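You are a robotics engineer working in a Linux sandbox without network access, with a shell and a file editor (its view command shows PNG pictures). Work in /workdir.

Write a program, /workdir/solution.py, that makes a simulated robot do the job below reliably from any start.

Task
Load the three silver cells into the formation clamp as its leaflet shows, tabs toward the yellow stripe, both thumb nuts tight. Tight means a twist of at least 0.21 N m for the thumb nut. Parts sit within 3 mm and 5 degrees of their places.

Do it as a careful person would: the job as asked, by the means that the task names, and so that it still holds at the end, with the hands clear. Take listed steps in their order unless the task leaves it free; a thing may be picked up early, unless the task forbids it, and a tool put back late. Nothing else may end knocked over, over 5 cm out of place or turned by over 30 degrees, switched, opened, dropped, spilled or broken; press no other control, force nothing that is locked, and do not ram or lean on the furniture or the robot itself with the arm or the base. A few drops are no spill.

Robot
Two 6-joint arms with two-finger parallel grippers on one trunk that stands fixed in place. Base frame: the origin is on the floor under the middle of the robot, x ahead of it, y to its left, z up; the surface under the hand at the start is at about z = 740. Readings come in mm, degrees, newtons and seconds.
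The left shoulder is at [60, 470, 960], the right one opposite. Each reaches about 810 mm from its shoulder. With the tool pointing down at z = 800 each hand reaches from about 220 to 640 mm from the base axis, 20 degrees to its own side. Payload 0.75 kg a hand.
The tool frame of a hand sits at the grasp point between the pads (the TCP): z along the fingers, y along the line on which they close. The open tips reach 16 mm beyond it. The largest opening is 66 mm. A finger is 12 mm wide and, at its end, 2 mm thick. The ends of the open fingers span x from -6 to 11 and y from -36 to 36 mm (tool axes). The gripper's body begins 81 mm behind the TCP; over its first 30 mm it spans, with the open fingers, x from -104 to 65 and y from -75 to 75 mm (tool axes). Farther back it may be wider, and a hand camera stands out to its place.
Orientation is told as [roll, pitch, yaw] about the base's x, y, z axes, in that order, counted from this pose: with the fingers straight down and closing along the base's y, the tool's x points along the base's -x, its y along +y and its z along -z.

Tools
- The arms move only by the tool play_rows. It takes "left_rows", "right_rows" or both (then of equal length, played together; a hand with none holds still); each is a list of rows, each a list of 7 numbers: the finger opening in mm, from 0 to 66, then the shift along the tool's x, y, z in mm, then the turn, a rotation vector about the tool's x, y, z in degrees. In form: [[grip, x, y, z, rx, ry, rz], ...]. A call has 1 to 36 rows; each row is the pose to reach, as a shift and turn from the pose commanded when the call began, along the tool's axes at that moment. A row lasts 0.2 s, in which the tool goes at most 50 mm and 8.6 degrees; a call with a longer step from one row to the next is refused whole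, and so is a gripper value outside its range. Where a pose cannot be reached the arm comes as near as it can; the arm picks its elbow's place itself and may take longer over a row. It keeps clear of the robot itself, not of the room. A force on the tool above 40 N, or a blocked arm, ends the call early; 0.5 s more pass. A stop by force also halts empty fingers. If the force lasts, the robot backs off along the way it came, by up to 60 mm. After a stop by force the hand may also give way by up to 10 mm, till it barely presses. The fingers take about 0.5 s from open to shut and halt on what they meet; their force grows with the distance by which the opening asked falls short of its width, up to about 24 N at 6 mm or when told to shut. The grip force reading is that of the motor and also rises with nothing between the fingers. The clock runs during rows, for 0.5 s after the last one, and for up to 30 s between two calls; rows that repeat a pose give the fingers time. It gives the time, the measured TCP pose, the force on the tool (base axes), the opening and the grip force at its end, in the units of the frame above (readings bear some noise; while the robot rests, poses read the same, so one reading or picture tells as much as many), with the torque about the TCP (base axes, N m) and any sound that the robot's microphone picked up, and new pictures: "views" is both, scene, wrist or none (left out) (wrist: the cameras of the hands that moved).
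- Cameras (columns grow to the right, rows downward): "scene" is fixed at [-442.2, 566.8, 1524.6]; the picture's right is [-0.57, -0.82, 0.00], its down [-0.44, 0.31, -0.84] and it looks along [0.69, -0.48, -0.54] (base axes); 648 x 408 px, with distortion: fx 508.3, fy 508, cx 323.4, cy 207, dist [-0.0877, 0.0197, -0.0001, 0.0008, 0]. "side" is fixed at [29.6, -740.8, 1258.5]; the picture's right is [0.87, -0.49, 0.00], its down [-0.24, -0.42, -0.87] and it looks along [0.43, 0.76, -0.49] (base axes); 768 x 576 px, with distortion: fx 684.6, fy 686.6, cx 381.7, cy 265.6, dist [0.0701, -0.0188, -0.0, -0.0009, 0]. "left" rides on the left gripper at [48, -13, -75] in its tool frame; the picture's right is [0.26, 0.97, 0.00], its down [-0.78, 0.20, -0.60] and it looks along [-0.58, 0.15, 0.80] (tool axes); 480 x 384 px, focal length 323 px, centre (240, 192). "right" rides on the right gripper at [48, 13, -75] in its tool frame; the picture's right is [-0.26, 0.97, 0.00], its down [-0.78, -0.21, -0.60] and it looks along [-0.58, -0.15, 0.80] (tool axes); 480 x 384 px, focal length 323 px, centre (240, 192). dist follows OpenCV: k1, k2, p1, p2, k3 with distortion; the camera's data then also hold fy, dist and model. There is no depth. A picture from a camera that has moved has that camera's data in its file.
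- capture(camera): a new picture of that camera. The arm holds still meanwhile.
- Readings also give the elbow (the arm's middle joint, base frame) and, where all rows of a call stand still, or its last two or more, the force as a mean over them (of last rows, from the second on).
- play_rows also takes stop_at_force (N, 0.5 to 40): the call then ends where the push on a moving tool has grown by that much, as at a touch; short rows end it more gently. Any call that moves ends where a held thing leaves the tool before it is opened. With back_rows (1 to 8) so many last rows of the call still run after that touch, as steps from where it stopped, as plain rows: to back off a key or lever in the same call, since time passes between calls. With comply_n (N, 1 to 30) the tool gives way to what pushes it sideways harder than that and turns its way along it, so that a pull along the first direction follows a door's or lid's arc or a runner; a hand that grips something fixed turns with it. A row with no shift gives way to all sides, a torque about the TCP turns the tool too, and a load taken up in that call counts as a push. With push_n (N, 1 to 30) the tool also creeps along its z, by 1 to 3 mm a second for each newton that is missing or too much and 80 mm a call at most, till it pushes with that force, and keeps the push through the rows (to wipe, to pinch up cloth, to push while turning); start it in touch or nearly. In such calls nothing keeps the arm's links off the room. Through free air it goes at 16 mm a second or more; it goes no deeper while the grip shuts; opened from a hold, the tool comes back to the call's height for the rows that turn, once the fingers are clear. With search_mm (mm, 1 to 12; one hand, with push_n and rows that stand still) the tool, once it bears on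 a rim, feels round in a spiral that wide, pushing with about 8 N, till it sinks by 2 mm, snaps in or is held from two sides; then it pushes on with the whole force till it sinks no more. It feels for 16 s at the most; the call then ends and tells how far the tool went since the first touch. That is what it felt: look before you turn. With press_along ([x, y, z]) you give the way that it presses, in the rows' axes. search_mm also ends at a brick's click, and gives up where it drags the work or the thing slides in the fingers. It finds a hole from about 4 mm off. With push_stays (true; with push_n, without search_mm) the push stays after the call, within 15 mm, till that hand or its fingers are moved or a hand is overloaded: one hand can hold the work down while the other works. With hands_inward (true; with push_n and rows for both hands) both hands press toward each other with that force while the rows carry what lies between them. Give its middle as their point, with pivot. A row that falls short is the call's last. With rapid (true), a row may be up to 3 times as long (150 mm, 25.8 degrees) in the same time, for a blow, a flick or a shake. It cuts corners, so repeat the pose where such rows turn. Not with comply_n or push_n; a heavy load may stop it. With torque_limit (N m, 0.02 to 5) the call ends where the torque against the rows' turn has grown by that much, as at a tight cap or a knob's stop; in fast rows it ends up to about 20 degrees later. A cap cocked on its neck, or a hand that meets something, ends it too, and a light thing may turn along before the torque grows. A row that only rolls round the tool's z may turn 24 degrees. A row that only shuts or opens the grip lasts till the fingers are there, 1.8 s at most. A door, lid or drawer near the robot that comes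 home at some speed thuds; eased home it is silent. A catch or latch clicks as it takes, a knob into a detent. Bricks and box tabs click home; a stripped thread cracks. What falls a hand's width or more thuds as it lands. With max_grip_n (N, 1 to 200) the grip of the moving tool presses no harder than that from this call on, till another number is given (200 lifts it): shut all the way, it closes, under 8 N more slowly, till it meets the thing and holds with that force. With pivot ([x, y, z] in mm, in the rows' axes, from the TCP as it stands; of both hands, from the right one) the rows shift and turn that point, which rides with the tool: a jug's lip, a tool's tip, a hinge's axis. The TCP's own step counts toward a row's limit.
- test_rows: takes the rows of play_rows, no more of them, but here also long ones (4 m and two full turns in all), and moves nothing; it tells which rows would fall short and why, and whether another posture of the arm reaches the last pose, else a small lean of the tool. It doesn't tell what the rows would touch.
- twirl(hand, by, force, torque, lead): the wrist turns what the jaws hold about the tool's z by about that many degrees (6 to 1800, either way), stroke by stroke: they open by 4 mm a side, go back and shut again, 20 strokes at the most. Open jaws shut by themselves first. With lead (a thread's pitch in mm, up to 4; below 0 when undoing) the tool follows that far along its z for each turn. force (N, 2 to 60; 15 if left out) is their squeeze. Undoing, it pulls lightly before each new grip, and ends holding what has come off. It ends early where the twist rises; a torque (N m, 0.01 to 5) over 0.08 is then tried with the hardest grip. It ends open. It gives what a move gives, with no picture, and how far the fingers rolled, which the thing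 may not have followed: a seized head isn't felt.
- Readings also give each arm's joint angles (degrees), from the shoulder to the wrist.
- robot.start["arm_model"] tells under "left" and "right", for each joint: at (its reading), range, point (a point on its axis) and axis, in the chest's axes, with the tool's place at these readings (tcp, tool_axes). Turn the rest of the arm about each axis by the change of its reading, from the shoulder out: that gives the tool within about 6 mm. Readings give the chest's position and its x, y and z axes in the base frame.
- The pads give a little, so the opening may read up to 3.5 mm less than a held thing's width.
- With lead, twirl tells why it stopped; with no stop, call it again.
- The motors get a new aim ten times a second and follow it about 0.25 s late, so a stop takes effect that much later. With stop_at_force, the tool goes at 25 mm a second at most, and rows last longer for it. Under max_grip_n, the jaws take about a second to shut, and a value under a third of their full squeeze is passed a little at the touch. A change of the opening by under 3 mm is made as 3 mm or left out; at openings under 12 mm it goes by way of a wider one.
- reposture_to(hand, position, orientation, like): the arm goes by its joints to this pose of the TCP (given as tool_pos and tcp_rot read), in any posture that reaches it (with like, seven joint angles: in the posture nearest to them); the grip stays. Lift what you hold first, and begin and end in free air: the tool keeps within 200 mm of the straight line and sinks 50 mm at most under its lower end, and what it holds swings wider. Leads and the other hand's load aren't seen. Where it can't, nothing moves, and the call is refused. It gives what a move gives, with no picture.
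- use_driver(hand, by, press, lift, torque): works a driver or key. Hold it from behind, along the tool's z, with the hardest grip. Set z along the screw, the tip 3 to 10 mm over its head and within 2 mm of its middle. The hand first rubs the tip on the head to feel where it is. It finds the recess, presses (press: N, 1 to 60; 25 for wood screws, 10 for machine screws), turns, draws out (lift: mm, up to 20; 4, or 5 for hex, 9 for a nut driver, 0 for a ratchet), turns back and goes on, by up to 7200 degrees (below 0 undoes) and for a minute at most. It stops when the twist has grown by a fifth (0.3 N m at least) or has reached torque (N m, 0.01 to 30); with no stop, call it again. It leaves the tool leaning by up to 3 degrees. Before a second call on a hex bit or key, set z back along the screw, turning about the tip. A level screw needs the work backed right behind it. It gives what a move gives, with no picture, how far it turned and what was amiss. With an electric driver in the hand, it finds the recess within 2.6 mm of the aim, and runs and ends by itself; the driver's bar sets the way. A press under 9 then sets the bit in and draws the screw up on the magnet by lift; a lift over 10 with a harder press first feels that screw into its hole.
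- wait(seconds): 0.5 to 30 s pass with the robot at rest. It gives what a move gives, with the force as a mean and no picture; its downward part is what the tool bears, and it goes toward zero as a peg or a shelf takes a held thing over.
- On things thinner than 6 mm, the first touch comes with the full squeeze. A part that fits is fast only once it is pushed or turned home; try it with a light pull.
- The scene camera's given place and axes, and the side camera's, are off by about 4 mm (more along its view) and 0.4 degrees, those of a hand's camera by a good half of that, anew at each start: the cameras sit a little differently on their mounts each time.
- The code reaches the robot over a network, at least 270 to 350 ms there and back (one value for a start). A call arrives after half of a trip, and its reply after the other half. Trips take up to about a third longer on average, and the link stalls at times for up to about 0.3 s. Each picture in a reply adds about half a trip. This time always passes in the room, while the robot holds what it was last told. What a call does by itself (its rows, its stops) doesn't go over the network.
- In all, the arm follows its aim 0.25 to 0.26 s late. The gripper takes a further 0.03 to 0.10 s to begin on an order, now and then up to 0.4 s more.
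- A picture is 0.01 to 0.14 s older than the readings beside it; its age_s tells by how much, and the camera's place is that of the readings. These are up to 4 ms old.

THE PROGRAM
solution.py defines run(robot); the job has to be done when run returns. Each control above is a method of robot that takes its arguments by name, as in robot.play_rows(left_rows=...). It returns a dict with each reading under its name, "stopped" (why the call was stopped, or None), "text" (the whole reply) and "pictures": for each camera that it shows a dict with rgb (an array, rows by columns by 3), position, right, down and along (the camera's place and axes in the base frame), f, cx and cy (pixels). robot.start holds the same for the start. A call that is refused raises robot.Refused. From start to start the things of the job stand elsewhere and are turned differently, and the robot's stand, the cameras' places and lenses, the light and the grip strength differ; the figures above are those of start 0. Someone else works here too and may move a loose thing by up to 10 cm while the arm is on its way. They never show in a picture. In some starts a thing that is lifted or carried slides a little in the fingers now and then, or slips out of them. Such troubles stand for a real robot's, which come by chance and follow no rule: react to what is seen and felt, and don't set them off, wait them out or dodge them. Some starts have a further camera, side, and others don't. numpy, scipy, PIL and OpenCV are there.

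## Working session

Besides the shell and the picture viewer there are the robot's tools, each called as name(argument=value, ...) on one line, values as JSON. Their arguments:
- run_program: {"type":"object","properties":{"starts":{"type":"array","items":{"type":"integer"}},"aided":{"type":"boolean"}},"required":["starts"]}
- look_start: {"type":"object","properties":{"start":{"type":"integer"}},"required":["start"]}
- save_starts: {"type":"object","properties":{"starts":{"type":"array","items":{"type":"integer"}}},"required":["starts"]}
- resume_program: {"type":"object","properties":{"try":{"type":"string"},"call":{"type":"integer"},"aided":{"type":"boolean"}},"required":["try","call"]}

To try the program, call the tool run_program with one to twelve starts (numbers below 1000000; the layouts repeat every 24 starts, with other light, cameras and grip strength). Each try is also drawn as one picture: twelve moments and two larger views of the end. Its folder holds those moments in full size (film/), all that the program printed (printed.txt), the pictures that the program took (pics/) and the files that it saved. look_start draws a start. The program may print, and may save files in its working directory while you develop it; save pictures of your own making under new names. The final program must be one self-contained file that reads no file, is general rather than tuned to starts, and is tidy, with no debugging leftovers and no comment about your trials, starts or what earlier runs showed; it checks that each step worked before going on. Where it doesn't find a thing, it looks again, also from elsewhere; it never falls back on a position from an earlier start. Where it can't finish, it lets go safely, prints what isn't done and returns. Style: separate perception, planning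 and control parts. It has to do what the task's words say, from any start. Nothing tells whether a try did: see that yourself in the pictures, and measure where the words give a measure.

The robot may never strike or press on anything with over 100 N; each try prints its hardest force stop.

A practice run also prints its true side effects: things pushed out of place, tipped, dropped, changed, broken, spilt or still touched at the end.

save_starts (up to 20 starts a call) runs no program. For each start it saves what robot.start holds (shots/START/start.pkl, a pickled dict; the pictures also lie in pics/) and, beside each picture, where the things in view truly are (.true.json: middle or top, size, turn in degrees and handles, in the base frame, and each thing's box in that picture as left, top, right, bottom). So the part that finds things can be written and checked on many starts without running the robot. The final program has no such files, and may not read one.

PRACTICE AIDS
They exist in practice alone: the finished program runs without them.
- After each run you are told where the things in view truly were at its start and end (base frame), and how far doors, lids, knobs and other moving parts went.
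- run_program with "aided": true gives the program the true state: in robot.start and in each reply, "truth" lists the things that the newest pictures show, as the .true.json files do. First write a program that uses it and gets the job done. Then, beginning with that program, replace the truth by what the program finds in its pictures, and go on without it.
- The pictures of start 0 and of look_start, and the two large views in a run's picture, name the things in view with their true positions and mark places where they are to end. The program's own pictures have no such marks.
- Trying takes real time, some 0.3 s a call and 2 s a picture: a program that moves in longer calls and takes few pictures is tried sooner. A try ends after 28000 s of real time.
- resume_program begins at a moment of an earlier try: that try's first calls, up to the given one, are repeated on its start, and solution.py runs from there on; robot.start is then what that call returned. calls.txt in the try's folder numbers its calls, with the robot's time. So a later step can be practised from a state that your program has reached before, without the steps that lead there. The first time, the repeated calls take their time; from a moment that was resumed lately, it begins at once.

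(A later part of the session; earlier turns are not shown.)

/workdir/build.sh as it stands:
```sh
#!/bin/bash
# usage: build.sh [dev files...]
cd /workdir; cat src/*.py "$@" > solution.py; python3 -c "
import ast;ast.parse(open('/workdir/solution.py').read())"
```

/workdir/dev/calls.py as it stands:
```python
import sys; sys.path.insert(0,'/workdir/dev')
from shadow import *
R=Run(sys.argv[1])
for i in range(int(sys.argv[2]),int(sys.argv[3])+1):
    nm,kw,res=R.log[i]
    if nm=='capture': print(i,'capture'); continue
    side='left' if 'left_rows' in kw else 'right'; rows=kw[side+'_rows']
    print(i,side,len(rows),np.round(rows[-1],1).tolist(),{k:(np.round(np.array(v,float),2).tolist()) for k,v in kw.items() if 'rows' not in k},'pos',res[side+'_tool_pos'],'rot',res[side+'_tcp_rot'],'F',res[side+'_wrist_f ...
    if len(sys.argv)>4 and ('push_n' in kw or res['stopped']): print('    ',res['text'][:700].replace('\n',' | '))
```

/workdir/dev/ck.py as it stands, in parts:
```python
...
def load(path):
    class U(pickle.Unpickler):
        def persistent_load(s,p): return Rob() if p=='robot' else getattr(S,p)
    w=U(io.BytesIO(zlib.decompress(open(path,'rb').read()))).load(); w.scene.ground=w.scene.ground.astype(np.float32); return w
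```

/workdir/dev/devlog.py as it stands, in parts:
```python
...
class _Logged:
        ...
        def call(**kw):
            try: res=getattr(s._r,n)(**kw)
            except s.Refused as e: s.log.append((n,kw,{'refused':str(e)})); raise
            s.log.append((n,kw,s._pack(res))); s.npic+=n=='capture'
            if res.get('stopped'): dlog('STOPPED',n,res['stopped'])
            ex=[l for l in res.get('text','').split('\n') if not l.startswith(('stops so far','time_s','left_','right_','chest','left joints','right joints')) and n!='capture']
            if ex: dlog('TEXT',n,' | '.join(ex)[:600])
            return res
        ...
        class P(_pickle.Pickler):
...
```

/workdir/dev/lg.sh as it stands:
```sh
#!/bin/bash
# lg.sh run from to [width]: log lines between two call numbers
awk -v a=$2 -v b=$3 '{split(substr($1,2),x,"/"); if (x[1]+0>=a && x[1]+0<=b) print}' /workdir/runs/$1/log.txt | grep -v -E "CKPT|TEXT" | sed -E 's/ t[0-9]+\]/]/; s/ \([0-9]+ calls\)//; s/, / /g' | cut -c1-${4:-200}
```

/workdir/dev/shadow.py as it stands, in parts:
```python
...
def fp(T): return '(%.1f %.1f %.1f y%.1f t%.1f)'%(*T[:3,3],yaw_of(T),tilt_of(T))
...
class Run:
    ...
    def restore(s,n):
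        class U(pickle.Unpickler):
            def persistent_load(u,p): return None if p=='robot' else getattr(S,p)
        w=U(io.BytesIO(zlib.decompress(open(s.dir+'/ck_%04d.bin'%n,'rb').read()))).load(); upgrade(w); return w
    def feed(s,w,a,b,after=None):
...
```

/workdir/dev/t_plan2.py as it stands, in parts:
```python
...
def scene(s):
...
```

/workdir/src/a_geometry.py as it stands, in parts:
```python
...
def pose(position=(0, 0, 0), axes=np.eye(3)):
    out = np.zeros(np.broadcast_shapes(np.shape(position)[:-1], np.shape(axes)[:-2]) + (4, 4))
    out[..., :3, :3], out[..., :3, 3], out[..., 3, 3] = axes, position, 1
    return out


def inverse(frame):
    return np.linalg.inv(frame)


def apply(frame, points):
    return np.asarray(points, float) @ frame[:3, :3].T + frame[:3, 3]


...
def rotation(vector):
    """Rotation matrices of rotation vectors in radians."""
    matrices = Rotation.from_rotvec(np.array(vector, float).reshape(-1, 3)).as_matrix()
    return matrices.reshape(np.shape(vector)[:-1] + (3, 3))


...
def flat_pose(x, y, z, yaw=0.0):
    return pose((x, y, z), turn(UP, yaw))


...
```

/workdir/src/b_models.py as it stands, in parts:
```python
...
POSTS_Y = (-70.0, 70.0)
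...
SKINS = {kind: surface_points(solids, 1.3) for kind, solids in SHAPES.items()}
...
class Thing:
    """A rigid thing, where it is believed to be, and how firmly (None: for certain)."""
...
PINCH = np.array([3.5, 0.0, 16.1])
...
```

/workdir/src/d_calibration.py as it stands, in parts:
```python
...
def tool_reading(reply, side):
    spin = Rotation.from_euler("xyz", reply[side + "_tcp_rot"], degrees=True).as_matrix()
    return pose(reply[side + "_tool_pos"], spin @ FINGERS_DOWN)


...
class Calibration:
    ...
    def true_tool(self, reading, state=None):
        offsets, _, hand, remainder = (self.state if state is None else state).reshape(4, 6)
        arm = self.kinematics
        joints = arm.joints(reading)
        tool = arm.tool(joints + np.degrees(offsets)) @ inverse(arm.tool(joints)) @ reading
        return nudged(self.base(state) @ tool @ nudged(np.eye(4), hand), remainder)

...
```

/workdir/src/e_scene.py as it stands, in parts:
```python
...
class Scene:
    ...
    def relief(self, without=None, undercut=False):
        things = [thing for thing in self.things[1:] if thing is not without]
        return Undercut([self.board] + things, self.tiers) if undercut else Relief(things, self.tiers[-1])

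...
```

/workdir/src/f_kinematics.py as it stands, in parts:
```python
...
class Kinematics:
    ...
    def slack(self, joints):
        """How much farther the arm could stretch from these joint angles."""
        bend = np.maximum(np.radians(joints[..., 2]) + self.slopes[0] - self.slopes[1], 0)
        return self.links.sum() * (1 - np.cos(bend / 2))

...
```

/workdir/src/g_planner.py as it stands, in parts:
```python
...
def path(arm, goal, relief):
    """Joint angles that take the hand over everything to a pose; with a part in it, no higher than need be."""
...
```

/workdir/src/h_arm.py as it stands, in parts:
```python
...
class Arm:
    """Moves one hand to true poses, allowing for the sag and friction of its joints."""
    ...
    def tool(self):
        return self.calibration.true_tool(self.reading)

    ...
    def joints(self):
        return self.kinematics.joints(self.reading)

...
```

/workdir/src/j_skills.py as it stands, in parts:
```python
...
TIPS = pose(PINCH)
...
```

```bash
cd /workdir && dev/lg.sh 042_start118 290 345 260; python3 dev/calls.py 042_start118 311 320 1
```

```text
[291/98] look r (-106 142 35) corr -0.2 0.5 -0.1 boa 21/21 car 0/133 | 
[291/98] discover 1.8s 
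[291/98] !!! SETBACK the carrier is not where it was
[293/98] set_grip (np.float64(47.0),) -> 47.5 f=0.0
[294/98] glide [-1.2 -0.9 -5.3] [-0.6 0.5 0.1]
[295/99] look r (-107 143 74) corr -0.3 -0.0 0.2 boa 28/29 bas 17/33 | 
[295/99] discover 2.0s 
[295/99] recover !!! recovered
[297/100] look r (-157 115 148) corr 0.1 -0.0 -0.1 boa 84/84 bas 78/124 car 34/40 cel 58/65 bar 19/27 | bas(0.6 -0.1 -0.5 y-0.1 t0.1) car(-0.8 -0.3 14.8 y-0.4 t0.5) cel(1.3 0.3 35.0 y-0.3 t0.5)
[299/101] look r (-110 79 145) corr 0.1 0.3 0.1 boa 51/51 bas 119/171 car 33/33 cel 39/39 bar 16/20 | bas(0.5 -0.2 -0.5 y-0.1 t0.1) car(0.9 0.6 27.2 y0.0 t0.1) cel(1.3 0.2 35.0 y-0.3 t0.5)
[302/102] look l (-170 133 131) corr -0.2 -0.6 0.2 boa 88/88 bas 52/85 pla 41/59 bar 52/61 | bas(0.6 0.1 -0.5 y-0.0 t0.1)
[302/102] discover 1.5s carrier(-24.1 201.9 -0.1 y-60.4 t0.0) 515/564
[302/102] plan === carrier right grip(0 -12.0 4.5) lean 24 skew 0 cost 5.5 final True (-24.1 201.9 -0.1 y-60.4 t0.0) -> (-0.0 -0.2 39.0 y-0.3 t0.0)
[306/103] look r (-34 194 33) corr -0.0 -0.0 -0.3 car 147/151 | 
[307/103] glide [-0.1 -1.2 -4.1] [-0.3 0.2 -0.2]
[308/104] look r (-33 195 13) corr -0.0 -0.0 -0.1 car 139/148 | 
[311/104] align True [-0.8 -1.5 -1.6] [-1.0 0.4 0.2]
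[312/104] glide [0.1 -1.6 -3.3] [-0.5 -0.2 0.2]
[312/104] sink [0.1 -1.6 0.7] [-0.5 -0.2 0.2] z=3.5 F=[4.7 7.2 2.8]
[313/104] set_grip (0 200) -> 32.1 f=29.0
[314/104] glide [-3.2 -4.2 -14.5] [-1.2 0.9 -0.0]
[315/105]   held 94/100 change [0.1 -0.1 -0.6] [0.2 0.3 -0.0] open 32.1
[315/105] look r (-36 191 17) corr 0.0 0.0 0.0 car 94/100 | car(-26.6 196.7 14.1 y-60.1 t1.5)
[316/105] STOPPED play_rows stopped in row 24 (right hand): the held thing left the tool; the commanded pose is now the measured one
[316/105] !!! SETBACK something slipped out of the right hand
[317/105] set_grip (np.float64(47.0),) -> 46.6 f=0.0
[318/105] glide [-0.5 -0.6 -3.7] [-0.0 0.0 0.1]
[319/106] look r (-81 -43 125) corr -0.2 0.0 -0.2 bas 19/412 car 6/61 car 3/69 cel 15/47 cel 11/75 pla 24/29 bar 45/75 | 
[319/106] discover 2.3s 
[319/106] recover !!! recovered
[321/107] look r (-124 20 181) corr -0.1 -0.1 0.1 boa 43/44 bas 16/312 car 1/59 car 2/47 cel 38/77 cel 0/142 pla 193/232 bar 95/96 | 
[323/108] look r (-113 -43 182) corr -0.0 0.6 -0.4 boa 80/80 bas 9/328 car 1/63 car 0/76 cel 92/102 cel 0/131 pla 111/132 bar 94/103 | 
[325/109] look r (-60 -84 182) corr -0.1 0.4 0.2 boa 98/98 bas 26/432 car 8/70 car 4/73 cel 9/126 pla 115/117 bar 58/82 | bas(0.6 0.1 -0.5 y-0.0 t0.1)
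[325/109] find_clamp !!! (-35.7 -30.4 0.0 y-25.2 t0.0)
[327/110] look r (-157 -36 146) corr 0.1 0.0 0.1 boa 53/54 bas 147/221 car 29/59 car 44/54 cel 19/20 cel 5/97 pla 131/152 bar 162/170 nut 4/23 | bas(-35.6 -30.7 0.0 y-25.4 t0.0) car(-36.0 -30.4 27.7 y-25.3 t0.1) car(-36.2 -30.1 15.4 y-25.4 t0.5)
[329/111] look r (-148 -93 145) corr 0.1 0.1 -0.2 boa 83/83 bas 251/411 car 37/65 car 60/76 cel 79/100 cel 18/147 pla 141/162 bar 86/94 | bas(-35.5 -30.4 0.0 y-25.4 t0.0) car(-36.5 -30.6 27.7 y-25.1 t0.2) car(-36.3 -30.2 15.5 y-25.3 t0.4)
[331/112] look r (-101 -130 144) corr 0.3 0.1 0.4 boa 93/96 bas 262/410 car 47/81 car 28/32 cel 74/76 cel 19/105 pla 33/43 bar 86/115 | bas(-35.5 -30.3 0.0 y-25.4 t0.1) car(-36.3 -30.9 27.6 y-25.1 t0.2) car(-36.2 -30.2 15.5 y-25.4 t0.4)
[331/112] discover 3.1s 
[333/113] look r (-109 -334 176) corr -0.0 -1.2 -0.0 boa 99/102 bas 225/398 car 32/72 car 26/78 cel 151/155 cel 11/103 pla 162/221 bar 60/69 spr 59/64 spr 67/68 nut 89/93 | bas(-35.5 -30.6 -0.0 y-25.5 t0.1) car(-36.4 -30.9 27.6 y-25.1 t0.2) car(-36.2 -30.5 15.
[335/114] look r (-196 -132 173) corr -1.1 0.0 0.8 boa 102/102 bas 83/122 car 16/17 cel 142/152 pla 45/62 bar 108/112 spr 68/68 spr 68/68 nut 26/33 nut 54/94 | bas(-35.5 -30.5 -0.0 y-25.5 t0.1)
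[337/115] look r (-20 -125 183) corr 0.3 0.3 0.2 boa 71/71 bas 99/123 cel 142/154 nut 18/31 | bas(-35.3 -30.2 -0.1 y-25.4 t0.1)
[339/116] look r (-52 -361 175) corr -0.3 -0.5 0.3 boa 37/37 cel 62/63 spr 65/68 nut 87/93 nut 26/44 | 
[341/117] look r (-94 -392 186) corr -0.1 -0.5 -0.1 boa 24/25 nut 17/18 | 
[343/118] look r (-214 -300 207) corr -1.1 -0.1 0.3 boa 87/87 spr 67/68 spr 60/68 nut 88/93 nut 59/94 | 
311 right 4 [47.0, 3.6, -0.2, -2.0, -0.0, 0.5, 0.2] {} pos [436.9, 75.5, 780.9] rot [0.4, 26.7, -148.0] F [-7.7, -14.5, 0.5] open 47.5 q [59.0, 63.0, 0.0, 43.1, -15.7, 50.9, -145.4] None
312 right 6 [47.0, -13.0, 3.2, 16.0, -0.0, -0.5, 0.1] {} pos [437.3, 75.5, 769.2] rot [0.2, 27.4, -148.0] F [4.7, 7.2, 2.8] open 47.2 q [59.0, 63.6, 0.0, 44.5, -16.6, 48.3, -144.4] None
313 right 4 [0.0, 0.0, -0.0, 0.0, -0.0, 0.0, -0.0] {} pos [436.9, 75.7, 769.1] rot [0.1, 27.4, -148.1] F [-2.0, -2.8, 2.8] open 32.1 q [59.0, 63.6, 0.0, 44.6, -16.5, 48.2, -144.4] None
314 right 6 [0.0, 21.9, -1.6, -33.1, 0.4, 1.1, 0.1] {} pos [434.4, 71.7, 782.5] rot [0.8, 26.0, -147.9] F [-0.8, -0.6, -7.5] open 32.1 q [59.0, 62.0, 0.0, 44.7, -15.8, 51.2, -145.3] None
315 capture
316 right 34 [0.0, -151.9, 165.5, -96.6, 66.2, -2.0, -156.5] {} pos [405.6, -153.0, 842.3] rot [-2.6, 20.6, 81.1] F [-5.6, -6.2, -0.8] open 0.0 q [48.2, 41.6, 0.0, 71.1, -13.4, 83.7, -30.0] stopped in row 24 (right hand): the held thing left the tool; the commanded pose is now the measured one
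     time_s: 746.3 | left_tool_pos: [291.1, 373.5, 1027.3] | left_tcp_rot: [-2.4, 1.7, 3.2] | left_wrist_force: [0.2, -0.7, -0.2] | left_wrist_torque: [0.02, 0.13, 0.02] | left_gripper_width: 47.2 | left_grip_force: 0.0 | left_joint angles: [20.4, -19.8, 0.0, 116.6, 2.9, 83.8, 23.2] | left_elbow: [17.1, 486.0, 1262.0] | right_tool_pos: [405.6, -153.0, 842.3] | right_tcp_rot: [-2.6, 20.6, 81.1] | right_wrist_force: [-5.6, -6.2, -0.8] | right_wrist_torque: [0.07, -0.11, -0.04] | right_gripper_width: 0.0 | right_grip_force: 20.2 | right_joint angles: [48.2, 41.6, 0.0, 71.1, -13.4, 83.7, -30.0] | right_elbow: [222.9, -288.1, 1145.1] | right joints allow a turn about the tool's z of: [200.0, -140.0] | chest position: [0.1, 0.1, 959.9] | c
317 right 3 [47.0, 0.0, 0.0, 0.0, 0.0, -0.0, -0.0] {} pos [406.3, -152.3, 842.1] rot [-2.8, 20.4, 81.1] F [0.6, 0.1, 0.6] open 46.6 q [48.2, 41.6, 0.0, 71.0, -13.4, 83.4, -30.0] None
318 right 8 [47.0, 16.2, -4.3, -49.4, 0.7, -0.8, 0.1] {} pos [406.0, -153.0, 883.4] rot [-2.9, 20.5, 81.0] F [0.8, 1.0, -5.8] open 46.6 q [48.2, 38.5, 0.0, 68.5, -13.5, 89.0, -31.3] None
319 capture
320 right 19 [47.0, -24.8, 50.1, -71.2, -15.5, -18.6, 80.3] {} pos [363.8, -98.1, 944.3] rot [1.5, -3.8, 1.0] F [8.2, 10.1, -0.1] open 46.6 q [51.6, 23.8, 0.0, 79.1, -2.1, 73.6, 51.0] None
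```

```bash
cd /workdir && cat dev/shadow.py dev/smoke.py dev/ov.py; ls runs/042_start118 | head -30; ls runs/042_start118/film
```

```text
"""Feeds a run's logged replies to a restored worker (no decisions)."""
import sys,pickle,glob,io,zlib,numpy as np,cv2
sys.path.insert(0,'/workdir'); np.set_printoptions(suppress=True,linewidth=160,precision=2)
import solution as S
from solution import *
def fp(T): return '(%.1f %.1f %.1f y%.1f t%.1f)'%(*T[:3,3],yaw_of(T),tilt_of(T))
def upgrade(w):
    sc=w.scene
    if hasattr(sc,'tiers'): sc.tiers=sc.tiers.astype(np.float32); return
    if not hasattr(sc,'clutter') or not hasattr(sc.clutter,'looks'): sc.clutter=Clutter(); sc.tiers=Relief([sc.board]).heights[None]; return
    sc.clutter.table=None; sc.tiers=np.maximum(sc.clutter.tiers(),np.maximum(Relief([sc.board]).heights,trunk_heights(w.arms[0])))
class Run:
    def __init__(s,run):
        s.dir='/workdir/runs/'+run; s.log=pickle.load(open(s.dir+'/calls.pkl','rb'))
        s.pics=[p for p in sorted(glob.glob(s.dir+'/pics/*.png')+glob.glob(s.dir+'/pics/*.jpg'),key=lambda p:int(p.split('/')[-1].split('_')[0])) if not p.split('/')[-1].startswith('000')]
        s.n={}; k=0
        for i,(n,kw,res) in enumerate(s.log):
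            if n=='capture': s.n[i]=k; k+=1
        s.pics=s.pics[-k:] or [p for p in sorted(glob.glob(s.dir+'/raw/*')) if not p.split('/')[-1].startswith('000') and not p.endswith('json')][-k:]
    def picture(s,i):
        side=s.log[i][1]['camera']; p=dict(s.log[i][2]['pictures'][side]); p['rgb']=(cv2.imread(s.pics[s.n[i]]) if s.pics else s.from_overlay(s.n[i]+1))[:,:,::-1].copy(); return side,p
    def from_overlay(s,k):
        im=cv2.imread(s.dir+'/ov_%03d.jpg'%k); return cv2.resize(cv2.medianBlur(im,7),None,fx=.5,fy=.5,interpolation=cv2.INTER_AREA)
    def restore(s,n):
        class U(pickle.Unpickler):
            def persistent_load(u,p): return None if p=='robot' else getattr(S,p)
        w=U(io.BytesIO(zlib.decompress(open(s.dir+'/ck_%04d.bin'%n,'rb').read()))).load(); upgrade(w); return w
    def feed(s,w,a,b,after=None):
        for i in range(a+1,b+1):
            n,kw,res=s.log[i]
            if n=='capture':
                side,p=s.picture(i); arm=[x for x in w.arms if x.side==side][0]; v=w.scene.observe(arm,p)
                if after: after(i,arm,v)
            else:
                for arm in w.arms:
                    if arm.side+'_rows' in kw: arm.read(res)
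"""Runs the control code (devlog build) against an ideal kinematic robot with perception stubbed, to catch slips of the pen."""
import sys,os,time,shutil; sys.path.insert(0,'/workdir/dev')
os.makedirs('/tmp/smoke%s'%sys.argv[1],exist_ok=True); os.chdir('/tmp/smoke%s'%sys.argv[1])
from t_plan2 import *
w,V=scene(sys.argv[1]); rng=np.random.default_rng(int(sys.argv[2]) if len(sys.argv)>2 else 0); P_FAIL=float(sys.argv[3]) if len(sys.argv)>3 else 0
class Replay:
    class Refused(Exception): pass
    def __init__(s):
        s.start=dict(w.arms[0].reply); s.start['pictures']={}; s.t=0; s.state=dict(s.start); s.n=0
        for a in w.arms:
            for k in ('_tool_pos','_tcp_rot'): s.state[a.side+k]=a.reply[a.side+k]
    def capture(s,camera): s.t+=.6; return {'pictures':{camera:{'rgb':None}}}
    def play_rows(s,**kw):
        side='left' if 'left_rows' in kw else 'right'; a=[x for x in w.arms if x.side==side][0]; rows=np.array(kw[side+'_rows']); assert 1<=len(rows)<=36
        d=np.diff(np.vstack([np.zeros(7),rows]),axis=0); k=3 if kw.get('rapid') else 1
        R=Rotation.from_rotvec(np.radians(np.vstack([np.zeros(3),rows[:,4:]]))); dr=np.degrees((R[:-1].inv()*R[1:]).magnitude())
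        if np.linalg.norm(d[:,1:4],axis=1).max()>50*k or dr.max()>8.6*k: print('  long row',dr.max().round(1),np.linalg.norm(d[:,1:4],axis=1).max().round(),kw.keys())
        s.t+=.2*len(rows)+.85
        T=a.kinematics.tool(a.command)@pose(rows[-1,1:4],rotation(np.radians(rows[-1,4:]))); q=a.kinematics.joints(T); lead=np.clip(q-a.joints,a.SAG-a.PLAY/2,a.SAG+a.PLAY/2)
        T=a.kinematics.tool(q-lead); st=s.state=dict(s.state); st[side+'_tool_pos']=T[:3,3].tolist(); st[side+'_tcp_rot']=Rotation.from_matrix(T[:3,:3]@FINGERS_DOWN.T).as_euler('xyz',degrees=True).tolist()
        g=rows[-1,0]; st[side+'_gripper_width']=g if g>0 else WIDTH[0]-.5; st['stopped']=None; st['text']=''; st['time_s']=s.t
        nuts=[p for p in w.scene.parts if p.kind=='nut' and np.linalg.norm(p.pose[:3,3]-apply(a.tool,PINCH))<25]
        seated=g==0 and nuts and counted_height(nuts[0])<90
        st[side+'_wrist_torque']=(-(0.45 if seated else 0.1)*T[:3,2]).tolist()
        if seated and kw.get('torque_limit'): st['stopped']='torque'; st[side+'_tool_pos']=a.reply[side+'_tool_pos']; st[side+'_tcp_rot']=a.reply[side+'_tcp_rot']
        elif rng.random()<P_FAIL: st['stopped']='the held thing left the tool' if a.held and rng.random()<.5 else 'force'
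        return st
WIDTH=[0]; _c=Handler.close_on
def close_on(self,arm,kind,width): WIDTH[0]=width; _c(self,arm,kind,width)
Handler.close_on=close_on
def observe(self,arm,picture):
    for t in self.things: t.expected=t.matched=100
    arm.read(arm.reply); return V[0]
Scene.observe=observe; LOST=[]; _f=Scene.forget
def forget(self,parts): _f(self,parts); LOST.extend(parts)
def discover(self,views):
    while LOST:
        p=LOST.pop(); sp=free_spots(p.kind,self.relief(),np.eye(4)); sp=sp[sp[:,0,3]<60]; p.pose=sp[rng.integers(len(sp))]; self.parts.append(p)
Scene.perched=lambda *a:False; Scene.forget=forget; Scene.discover=discover; Scene.find_clamp=lambda s,v:None; Scene.follow_held=None
Lookout.survey=lambda s:None
R=Replay(); S.Worker=Worker
def _init(self,robot):
    self.__dict__=w.__dict__; self.robot=robot
    for a in self.arms: a.robot=robot; a.reset_command()
Worker.__init__=_init
t=time.time(); S.run(R); print('sim %.0f s, real %.0f s'%(R.t,time.time()-t))
import sys,glob,cv2; sys.path.insert(0,'/workdir/dev')
from mont import mont
run,cols,k=sys.argv[1],int(sys.argv[2]),float(sys.argv[3]); ims=[]
for n in sys.argv[4:]:
    im=cv2.resize(cv2.imread('%s/ov_%03d.jpg'%(run,int(n))),None,fx=k,fy=k,interpolation=cv2.INTER_AREA); cv2.putText(im,n,(4,18),0,.6,(0,255,255),2); ims.append(im)
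mont(ims,cols,'/workdir/pics/m.png')
calls.pkl
calls.txt
ck_0036.bin
ck_0124.bin
ck_0147.bin
ck_0238.bin
ck_0261.bin
ck_0407.bin
ck_0428.bin
ck_0461.bin
ck_0489.bin
ck_0537.bin
ck_0562.bin
ck_0586.bin
ck_0653.bin
ck_0700.bin
ck_0821.bin
ck_0877.bin
film
film.png
fine.txt
log.txt
ov_001.jpg
ov_002.jpg
ov_003.jpg
ov_004.jpg
ov_005.jpg
ov_006.jpg
ov_007.jpg
ov_010.jpg
00_0s.png
01_54s.png
02_135s.png
03_220s.png
04_351s.png
05_496s.png
06_762s.png
07_1001s.png
08_1245s.png
09_1537s.png
10_1795s.png
11_2114s.png
```

```bash
cd /workdir && cat > dev/t_118.py <<'E'
import sys; sys.path.insert(0,'/workdir/dev')
from shadow import *
R=Run('042_start118'); w=R.restore(261)
R.feed(w,261,315)
arm=w.arms[0]
print('tool',fp(arm.tool),'pinch',apply(arm.tool,PINCH))
car=Thing('carrier',flat_pose(-26.6,196.7,14.1,-60.1)); hold=inverse(arm.tool)@car.pose
rows=np.array(R.log[316][1]['right_rows'])
# commanded origin: unknown exactly; take reading + lead from call 314
r313=tool_reading(R.log[313][2],'right')
k=arm.kinematics
print('joints',arm.joints)
origin=None
# integrate the commands from the start of the log
cmd=None
for i,(n,kw,res) in enumerate(R.log[:317]):
    if i==0: cmd=tool_reading(res,'right'); cmd=k.tool(k.joints(cmd)+Arm.SAG)
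    if n=='play_rows' and 'right_rows' in kw:
        rr=np.array(kw['right_rows'])
        if i==316: origin=cmd; break
        cmd=cmd@pose(rr[-1,1:4],rotation(np.radians(rr[-1,4:])))
        if res['stopped']: cmd=k.tool(k.joints(tool_reading(res,'right'))+Arm.SAG)
print('lead',k.joints(origin)-arm.joints)
rel=w.scene.relief()
for n,r in enumerate(rows):
    T=origin@pose(r[1:4],rotation(np.radians(r[4:]))); q=k.joints(T)
    tt=arm.calibration.true_tool(k.tool(q-Arm.SAG)); P=apply(tt@hold,SKINS['carrier'])
    d=[np.min(np.linalg.norm(P[:,:2]-(0,y),axis=1)) for y in POSTS_Y]
    print(n+1,q.round(1),'pinch',apply(tt,PINCH).round(0),'car',fp(tt@hold),'low %.0f'%P[:,2].min(),'dposts',np.round(d), 'slack %.0f'%k.slack(q))
T=tool_reading(R.log[316][2],'right'); print('end',apply(arm.calibration.true_tool(T),PINCH),k.joints(T))
E
python3 dev/t_118.py
```

```text
Traceback (most recent call last):
  File "/workdir/dev/t_118.py", line 4, in <module>
    R.feed(w,261,315)
    ~~~~~~^^^^^^^^^^^
  File "/workdir/dev/shadow.py", line 32, in feed
    side,p=s.picture(i); arm=[x for x in w.arms if x.side==side][0]; v=w.scene.observe(arm,p)
                                                                       ~~~~~~~~~~~~~~~^^^^^^^
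  File "/workdir/solution.py", line 2639, in _obs
    dlog('look',arm.side[0],'(%.0f %.0f %.0f)'%tuple(apply(arm.tool,PINCH)),'corr %.1f %.1f %.1f'%tuple(d[:3]),' '.join('%s %d/%d'%(t.kind[:3],t.matched,t.expected) for t in self.things if t.expected>15),'|',' '.join(t.kind[:3]+fp(t.pose) for t in self.things[1:] if (t is arm.held or t.placed or t is self.base) and t.matched>25))
    ~~~~^^^^^^^^^^^^^^^^^^^^^^^^^^^^^^^^^^^^^^^^^^^^^^^^^^^^^^^^^^^^^^^^^^^^^^^^^^^^^^^^^^^^^^^^^^^^^^^^^^^^^^^^^^^^^^^^^^^^^^^^^^^^^^^^^^^^^^^^^^^^^^^^^^^^^^^^^^^^^^^^^^^^^^^^^^^^^^^^^^^^^^^^^^^^^^^^^^^^^^^^^^^^^^^^^^^^^^^^^^^^^^^^^^^^^^^^^^^^^^^^^^^^^^^^^^^^^^^^^^^^^^^^^^^^^^^^^^^^^^^^^^^^^^^^^^^^^^^^^^^^^^^^^^^^^^^^^^^^^^^^^^^
  File "/workdir/solution.py", line 2604, in dlog
    print('[%d/%d t%d]'%(len(ROBOT.log)-1,ROBOT.npic,ROBOT.log[-1][2].get('time_s',0)),*a,file=_OUT)
                             ^^^^^
NameError: name 'ROBOT' is not defined
```

```bash
cd /workdir && python3 dev/ov.py runs/042_start118 3 0.6 105 106 107 108 109 110
```

```text
(no output)
```

```bash
cd /workdir && ./build.sh && python3 dev/t_118.py
```

```text
tool (-44.6 186.6 30.7 y-156.3 t157.4) pinch [-36.32 191.05  17.18]
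joints [  59.01   61.97   44.77  -15.75   51.14 -145.41]
lead [ 0.1  -2.96 -1.09 -0.41 -0.3   0.03]
1 [  59.1   58.    43.3  -15.8   52.4 -145.9] pinch [-32. 198.  54.] car (-22.3 204.1 51.2 y-59.9 t2.4) low 48 dposts [231. 101.] slack 24
2 [  58.4   56.6   45.5  -17.2   53.6 -141.3] pinch [-27. 182.  55.] car (-16.5 187.1 52.6 y-64.7 t1.4) low 51 dposts [217.  87.] slack 27
3 [  57.9   55.6   47.5  -19.1   54.1 -134.9] pinch [-21. 169.  55.] car (-10.7 172.7 52.4 y-70.7 t1.5) low 50 dposts [207.  75.] slack 30
4 [  57.5   53.8   48.8  -20.5   56.2 -129.4] pinch [-17. 155.  67.] car (-6.1 158.1 64.5 y-76.5 t1.5) low 62 dposts [197.  63.] slack 32
5 [  57.    51.4   49.5  -21.6   59.4 -124.4] pinch [-14. 141.  87.] car (-2.7 143.0 84.2 y-82.3 t1.6) low 82 dposts [185.  48.] slack 34
6 [  56.6   49.2   50.   -22.5   62.7 -119.6] pinch [-12. 127. 106.] car (-0.2 127.9 102.9 y-88.2 t1.6) low 101 dposts [172.  33.] slack 34
7 [  56.1   47.4   50.1  -23.1   66.2 -115. ] pinch [-10. 113. 123.] car (1.2 112.8 120.6 y-93.9 t1.7) low 119 dposts [156.  17.] slack 34
8 [  55.7   45.8   50.6  -23.8   69.  -110.2] pinch [-10.  99. 136.] car (1.7 97.7 133.0 y-99.8 t1.7) low 131 dposts [139.   2.] slack 35
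9 [  55.2   45.    52.1  -24.4   70.4 -104.8] pinch [-10.  86. 136.] car (1.2 83.2 132.9 y-105.6 t1.7) low 131 dposts [122.   0.] slack 38
10 [ 54.7  44.2  53.6 -24.9  71.7 -99.4] pinch [-10.  73. 136.] car (0.2 68.8 132.9 y-111.5 t1.8) low 131 dposts [103.   1.] slack 41
11 [ 54.2  43.4  55.  -25.1  73.2 -94.2] pinch [-12.  60. 136.] car (-2.2 55.2 132.7 y-117.3 t1.8) low 131 dposts [84.  1.] slack 44
12 [ 53.8  42.7  56.4 -25.2  74.6 -89. ] pinch [-15.  48. 135.] car (-5.0 41.6 132.5 y-123.1 t1.9) low 131 dposts [66. 10.] slack 46
13 [ 53.3  44.2  58.8 -25.1  74.  -83. ] pinch [-19.  35. 108.] car (-10.1 28.4 105.1 y-128.9 t0.7) low 104 dposts [47. 17.] slack 51
14 [ 52.8  44.7  61.2 -25.   73.6 -77.1] pinch [-23.  23.  91.] car (-15.0 15.4 88.5 y-134.7 t0.7) low 88 dposts [29. 24.] slack 57
15 [ 52.3  41.9  61.6 -24.3  76.5 -72.7] pinch [-26.  15. 116.] car (-18.7 6.1 112.9 y-140.5 t1.9) low 112 dposts [17. 29.] slack 57
16 [ 51.8  40.3  61.6 -23.5  79.8 -68.5] pinch [-31.   4. 130.] car (-24.8 -4.8 127.0 y-146.2 t1.9) low 126 dposts [ 1. 36.] slack 58
17 [ 51.3  39.5  62.3 -22.6  81.7 -63.8] pinch [-37.  -5. 134.] car (-31.4 -14.5 131.3 y-152.0 t1.9) low 130 dposts [ 0. 42.] slack 59
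18 [ 50.8  38.9  63.4 -21.6  83.  -58.9] pinch [-43. -13. 134.] car (-38.2 -23.4 131.1 y-157.7 t1.9) low 130 dposts [ 0. 48.] slack 62
19 [ 50.3  38.3  64.4 -20.5  84.2 -54. ] pinch [-49. -21. 134.] car (-45.3 -31.3 130.8 y-163.4 t1.9) low 130 dposts [ 0. 55.] slack 64
20 [ 49.8  37.8  65.4 -19.2  85.3 -49. ] pinch [-55. -27. 134.] car (-52.8 -38.2 130.5 y-169.2 t1.9) low 129 dposts [ 0. 58.] slack 66
21 [ 49.3  37.6  66.6 -17.8  85.9 -43.9] pinch [-61. -33. 130.] car (-60.2 -44.2 126.5 y-174.9 t1.8) low 125 dposts [ 8. 60.] slack 69
22 [ 48.8  39.5  68.3 -16.3  85.  -38.6] pinch [-69. -39. 105.] car (-69.2 -50.5 102.0 y179.4 t0.9) low 101 dposts [19. 64.] slack 74
23 [ 48.3  39.9  70.  -14.7  84.1 -33.3] pinch [-76. -44.  93.] car (-77.0 -55.0 89.7 y173.7 t1.0) low 89 dposts [28. 67.] slack 78
24 [ 47.7  40.9  71.6 -12.9  82.5 -28. ] pinch [-82. -47.  76.] car (-84.4 -57.7 73.0 y167.9 t1.0) low 72 dposts [37. 70.] slack 82
25 [ 47.2  41.8  73.1 -11.2  81.  -22.9] pinch [-89. -50.  60.] car (-92.1 -60.5 57.2 y162.2 t1.1) low 56 dposts [47. 75.] slack 86
26 [ 46.7  40.   73.9  -9.3  81.3 -18.2] pinch [-92. -49.  71.] car (-96.5 -58.9 68.1 y156.5 t1.6) low 67 dposts [54. 75.] slack 88
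27 [ 46.2  39.6  74.6  -7.4  81.5 -13.6] pinch [-98. -50.  72.] car (-103.2 -59.5 68.3 y150.8 t1.6) low 67 dposts [65. 79.] slack 90
28 [45.6 39.4 75.4 -5.4 81.1 -9. ] pinch [-103.  -49.   69.] car (-108.8 -58.5 65.9 y145.1 t1.6) low 64 dposts [70. 82.] slack 92
29 [45.1 39.3 76.1 -3.4 80.7 -4.3] pinch [-107.  -49.   66.] car (-114.4 -57.3 63.1 y139.4 t1.5) low 61 dposts [70. 85.] slack 95
30 [44.5 39.2 76.8 -1.4 80.2  0.2] pinch [-111.  -47.   65.] car (-119.2 -55.3 61.2 y133.7 t1.5) low 59 dposts [71. 87.] slack 97
31 [44.  38.9 77.5  0.6 79.7  4.7] pinch [-115.  -46.   63.] car (-123.4 -52.6 60.1 y128.0 t1.4) low 58 dposts [71. 87.] slack 98
32 [43.4 38.7 78.1  2.5 79.1  9.2] pinch [-118.  -43.   63.] car (-126.9 -49.4 59.4 y122.3 t1.3) low 58 dposts [71. 87.] slack 100
33 [42.9 38.4 78.6  4.5 78.3 13.7] pinch [-119.  -41.   63.] car (-129.4 -45.6 59.3 y116.6 t1.2) low 58 dposts [67. 88.] slack 102
34 [42.3 38.1 79.2  6.4 77.6 18.1] pinch [-121.  -37.   63.] car (-131.4 -41.6 59.4 y110.9 t1.1) low 58 dposts [64. 88.] slack 103
end [-80.72 -43.32  84.69] [ 48.13  41.59  71.12 -13.36  83.64 -30.07]
```

View /workdir/pics/m.png

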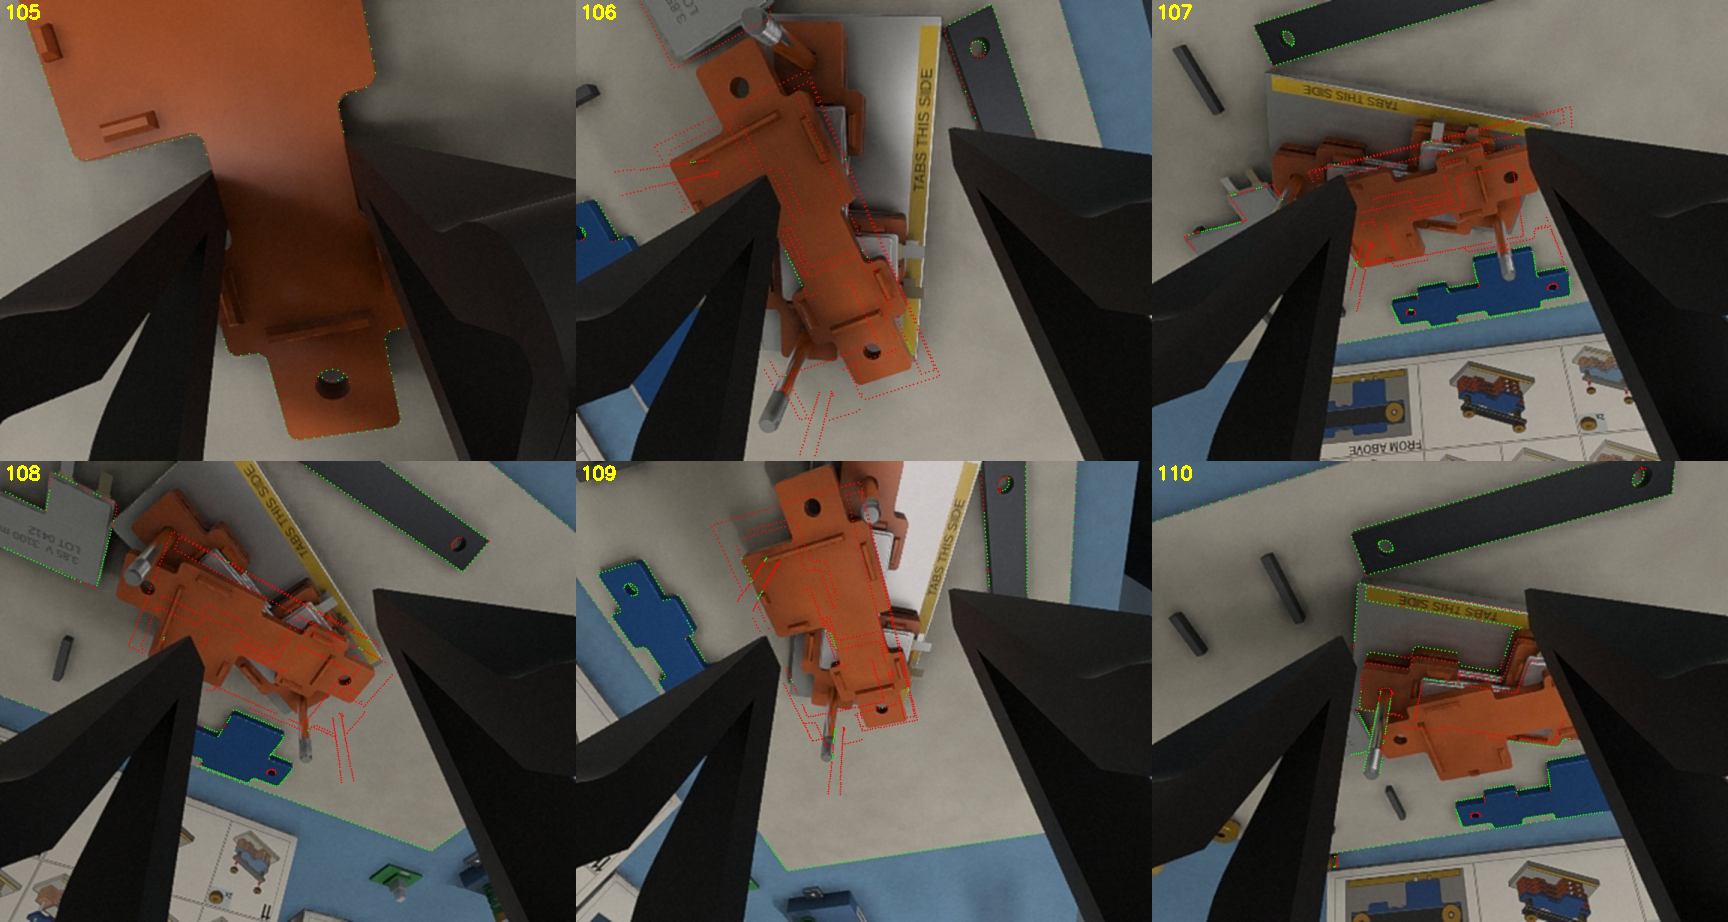

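```bash
cd /workdir && cat > dev/t_dips.py <<'E'
"""For every in-transit loss or force stop: the commanded height profile of that call."""
import sys,glob; sys.path.insert(0,'/workdir/dev')
from shadow import *
for d in sorted(glob.glob('/workdir/runs/03[678]_start*')+glob.glob('/workdir/runs/04[12]_start*')):
    try: log=pickle.load(open(d+'/calls.pkl','rb'))
    except Exception: continue
    for i,(n,kw,res) in enumerate(log):
        if n!='play_rows' or not res.get('stopped') or 'torque' in res['stopped'] or 'push_n' in kw or 'stop_at_force' in kw: continue
        side='left' if 'left_rows' in kw else 'right'; rows=np.array(kw[side+'_rows'])
        prev=[r for m,k,r in log[:i] if side+'_tool_pos' in r][-1]; T=tool_reading(prev,side)
        z=[(T@pose(r[1:4],rotation(np.radians(r[4:])))@TIPS)[2,3]-748 for r in rows]
        print(d[-12:],i,side[0],res['stopped'][:75],'| grip',rows[0,0],'| z',np.round(z).astype(int).tolist())
E
python3 dev/t_dips.py | cut -c1-330
```

```text
/036_start72 88 r stopped in row 6 (right hand): the force on the tool passed its limit at 40 | grip 0.0 | z [34, 34, 34, 33, 32, 32, 32, 31, 30, 29, 29, 29, 29, 28, 26, 26, 27, 27, 27, 27, 27, 27, 27, 27]
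/036_start73 294 r stopped in row 10 (right hand): the held thing left the tool; the commanded | grip 0.0 | z [35, 60, 80, 100, 120, 121, 124, 126, 126, 126]
/036_start73 750 r stopped in row 6 (right hand): the held thing left the tool; the commanded  | grip 0.0 | z [22, 34, 44, 48, 48, 48]
/036_start73 763 r stopped in row 6 (right hand): the held thing left the tool; the commanded  | grip 0.0 | z [22, 34, 44, 48, 49, 49]
/036_start75 340 r stopped in row 8 (right hand): the held thing left the tool; the commanded  | grip 0.0 | z [48, 43, 42, 41, 40, 39, 39, 43, 72, 76, 76, 94, 115, 122, 125, 125, 125]
/036_start75 405 r stopped in row 6 (right hand): the held thing left the tool; the commanded  | grip 0.0 | z [29, 38, 47, 51, 52, 52]
/036_start75 516 r stopped in row 7 (right hand): the held thing left the tool; the commanded  | grip 0.0 | z [86, 88, 89, 91, 93, 93, 93, 93]
/036_start76 430 r stopped in row 20 (right hand): the force on the tool passed its limit at 4 | grip 0.0 | z [92, 91, 89, 89, 88, 88, 88, 87, 87, 86, 86, 86, 85, 85, 85, 85, 85, 85, 85, 85]
/036_start77 197 r stopped in row 6 (right hand): the held thing left the tool; the commanded  | grip 0.0 | z [9, 20, 33, 36, 37, 37]
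/036_start81 146 r stopped in row 6 (right hand): the held thing left the tool; the commanded  | grip 0.0 | z [31, 29, 29, 32, 36, 46, 71, 90, 103, 117, 119, 116, 103, 85, 72, 55, 39, 34, 28, 27, 31, 30, 27, 24, 22, 21, 22, 23, 31, 35, 37, 39, 40, 39]
/036_start82 692 r stopped in row 12 (right hand): the held thing left the tool; the commanded | grip 0.0 | z [96, 96, 96, 101, 108, 109, 109, 109, 109, 109, 109, 109, 109, 109, 109]
/036_start83 323 r stopped in row 5 (right hand): the held thing left the tool; the commanded  | grip 0.0 | z [22, 31, 41, 45, 45, 45]
/037_start62 586 r stopped in row 15 (right hand): the held thing left the tool; the commanded | grip 0.0 | z [95, 94, 94, 94, 94, 98, 102, 107, 106, 106, 106, 106, 106, 106, 106]
/037_start64 807 r stopped in row 14 (right hand): the held thing left the tool; the commanded | grip 0.0 | z [94, 93, 94, 98, 103, 104, 104, 104, 104, 104, 104, 104, 104, 104, 104]
/037_start65 451 l stopped in row 6 (left hand): the held thing left the tool; the commanded p | grip 0.0 | z [15, 25, 36, 40, 40, 40]
/038_start85 329 r stopped in row 6 (right hand): the held thing left the tool; the commanded  | grip 0.0 | z [17, 26, 35, 39, 40, 40]
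/038_start85 391 l stopped in row 7 (left hand): the held thing left the tool; the commanded p | grip 0.0 | z [32, 19, 19, 19, 19, 19, 19, 19, 21, 52, 67, 56, 59, 62, 77, 94, 97, 100, 103, 105, 106, 109, 110, 110, 110]
/038_start87 269 r stopped in row 6 (right hand): the held thing left the tool; the commanded  | grip 0.0 | z [19, 31, 41, 44, 45, 45]
041_start103 222 l stopped in row 4 (left hand): the held thing left the tool; the commanded p | grip 0.0 | z [34, 29, 29, 30, 30, 30, 30, 30, 31, 31, 31, 31, 31, 32, 32, 32, 32, 32, 33, 33, 33, 33, 33, 33, 33, 33, 33, 34, 34, 34, 34, 34, 34, 34]
041_start103 794 r stopped in row 14 (right hand): the held thing left the tool; the commanded | grip 0.0 | z [95, 95, 95, 95, 95, 95, 97, 101, 104, 104, 104, 104, 104, 104, 104]
041_start105 393 r stopped in row 4 (right hand): the force on the tool passed its limit at 40 | grip 31.5 | z [-3, -3, -3, -4]
/041_start98 278 r stopped in row 3 (right hand): the force on the tool passed its limit at 40 | grip 0.0 | z [41, 40, 40, 40]
042_start116 267 r stopped in row 6 (right hand): the held thing left the tool; the commanded  | grip 0.0 | z [17, 28, 38, 41, 42, 42]
042_start116 326 r stopped in row 17 (right hand): the force on the tool passed its limit at 4 | grip 0.0 | z [47, 45, 44, 43, 43, 42, 41, 41, 40, 40, 39, 39, 38, 38, 37, 37, 37, 37, 37, 37, 37, 37, 37, 37]
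042_start118 316 r stopped in row 24 (right hand): the held thing left the tool; the commanded | grip 0.0 | z [33, 35, 35, 47, 67, 86, 104, 117, 117, 117, 117, 117, 89, 73, 97, 112, 116, 116, 116, 115, 111, 86, 74, 57, 41, 53, 53, 50, 47, 45, 44, 43, 43, 43]
042_start118 743 r stopped in row 30 (right hand): the held thing left the tool; the commanded | grip 0.0 | z [99, 99, 99, 99, 99, 99, 99, 99, 99, 99, 99, 99, 97, 95, 95, 95, 95, 95, 95, 95, 95, 94, 94, 94, 94, 94, 94, 94, 94, 94, 94, 94, 94, 94]
042_start118 842 r stopped in row 13 (right hand): the held thing left the tool; the commanded | grip 0.0 | z [96, 98, 101, 105, 108, 108, 108, 108, 108, 108, 108, 108, 108, 108, 108]
042_start119 42 l stopped in row 13 (left hand): the held thing left the tool; the commanded  | grip 0.0 | z [35, 26, 26, 25, 25, 25, 24, 24, 24, 23, 23, 23, 23, 22, 22, 22, 22, 21, 21, 19, 5, 3, 3]
042_start119 422 r stopped in row 7 (right hand): the held thing left the tool; the commanded  | grip 0.0 | z [36, 29, 46, 63, 79, 96, 107, 111, 111, 111, 111]
```

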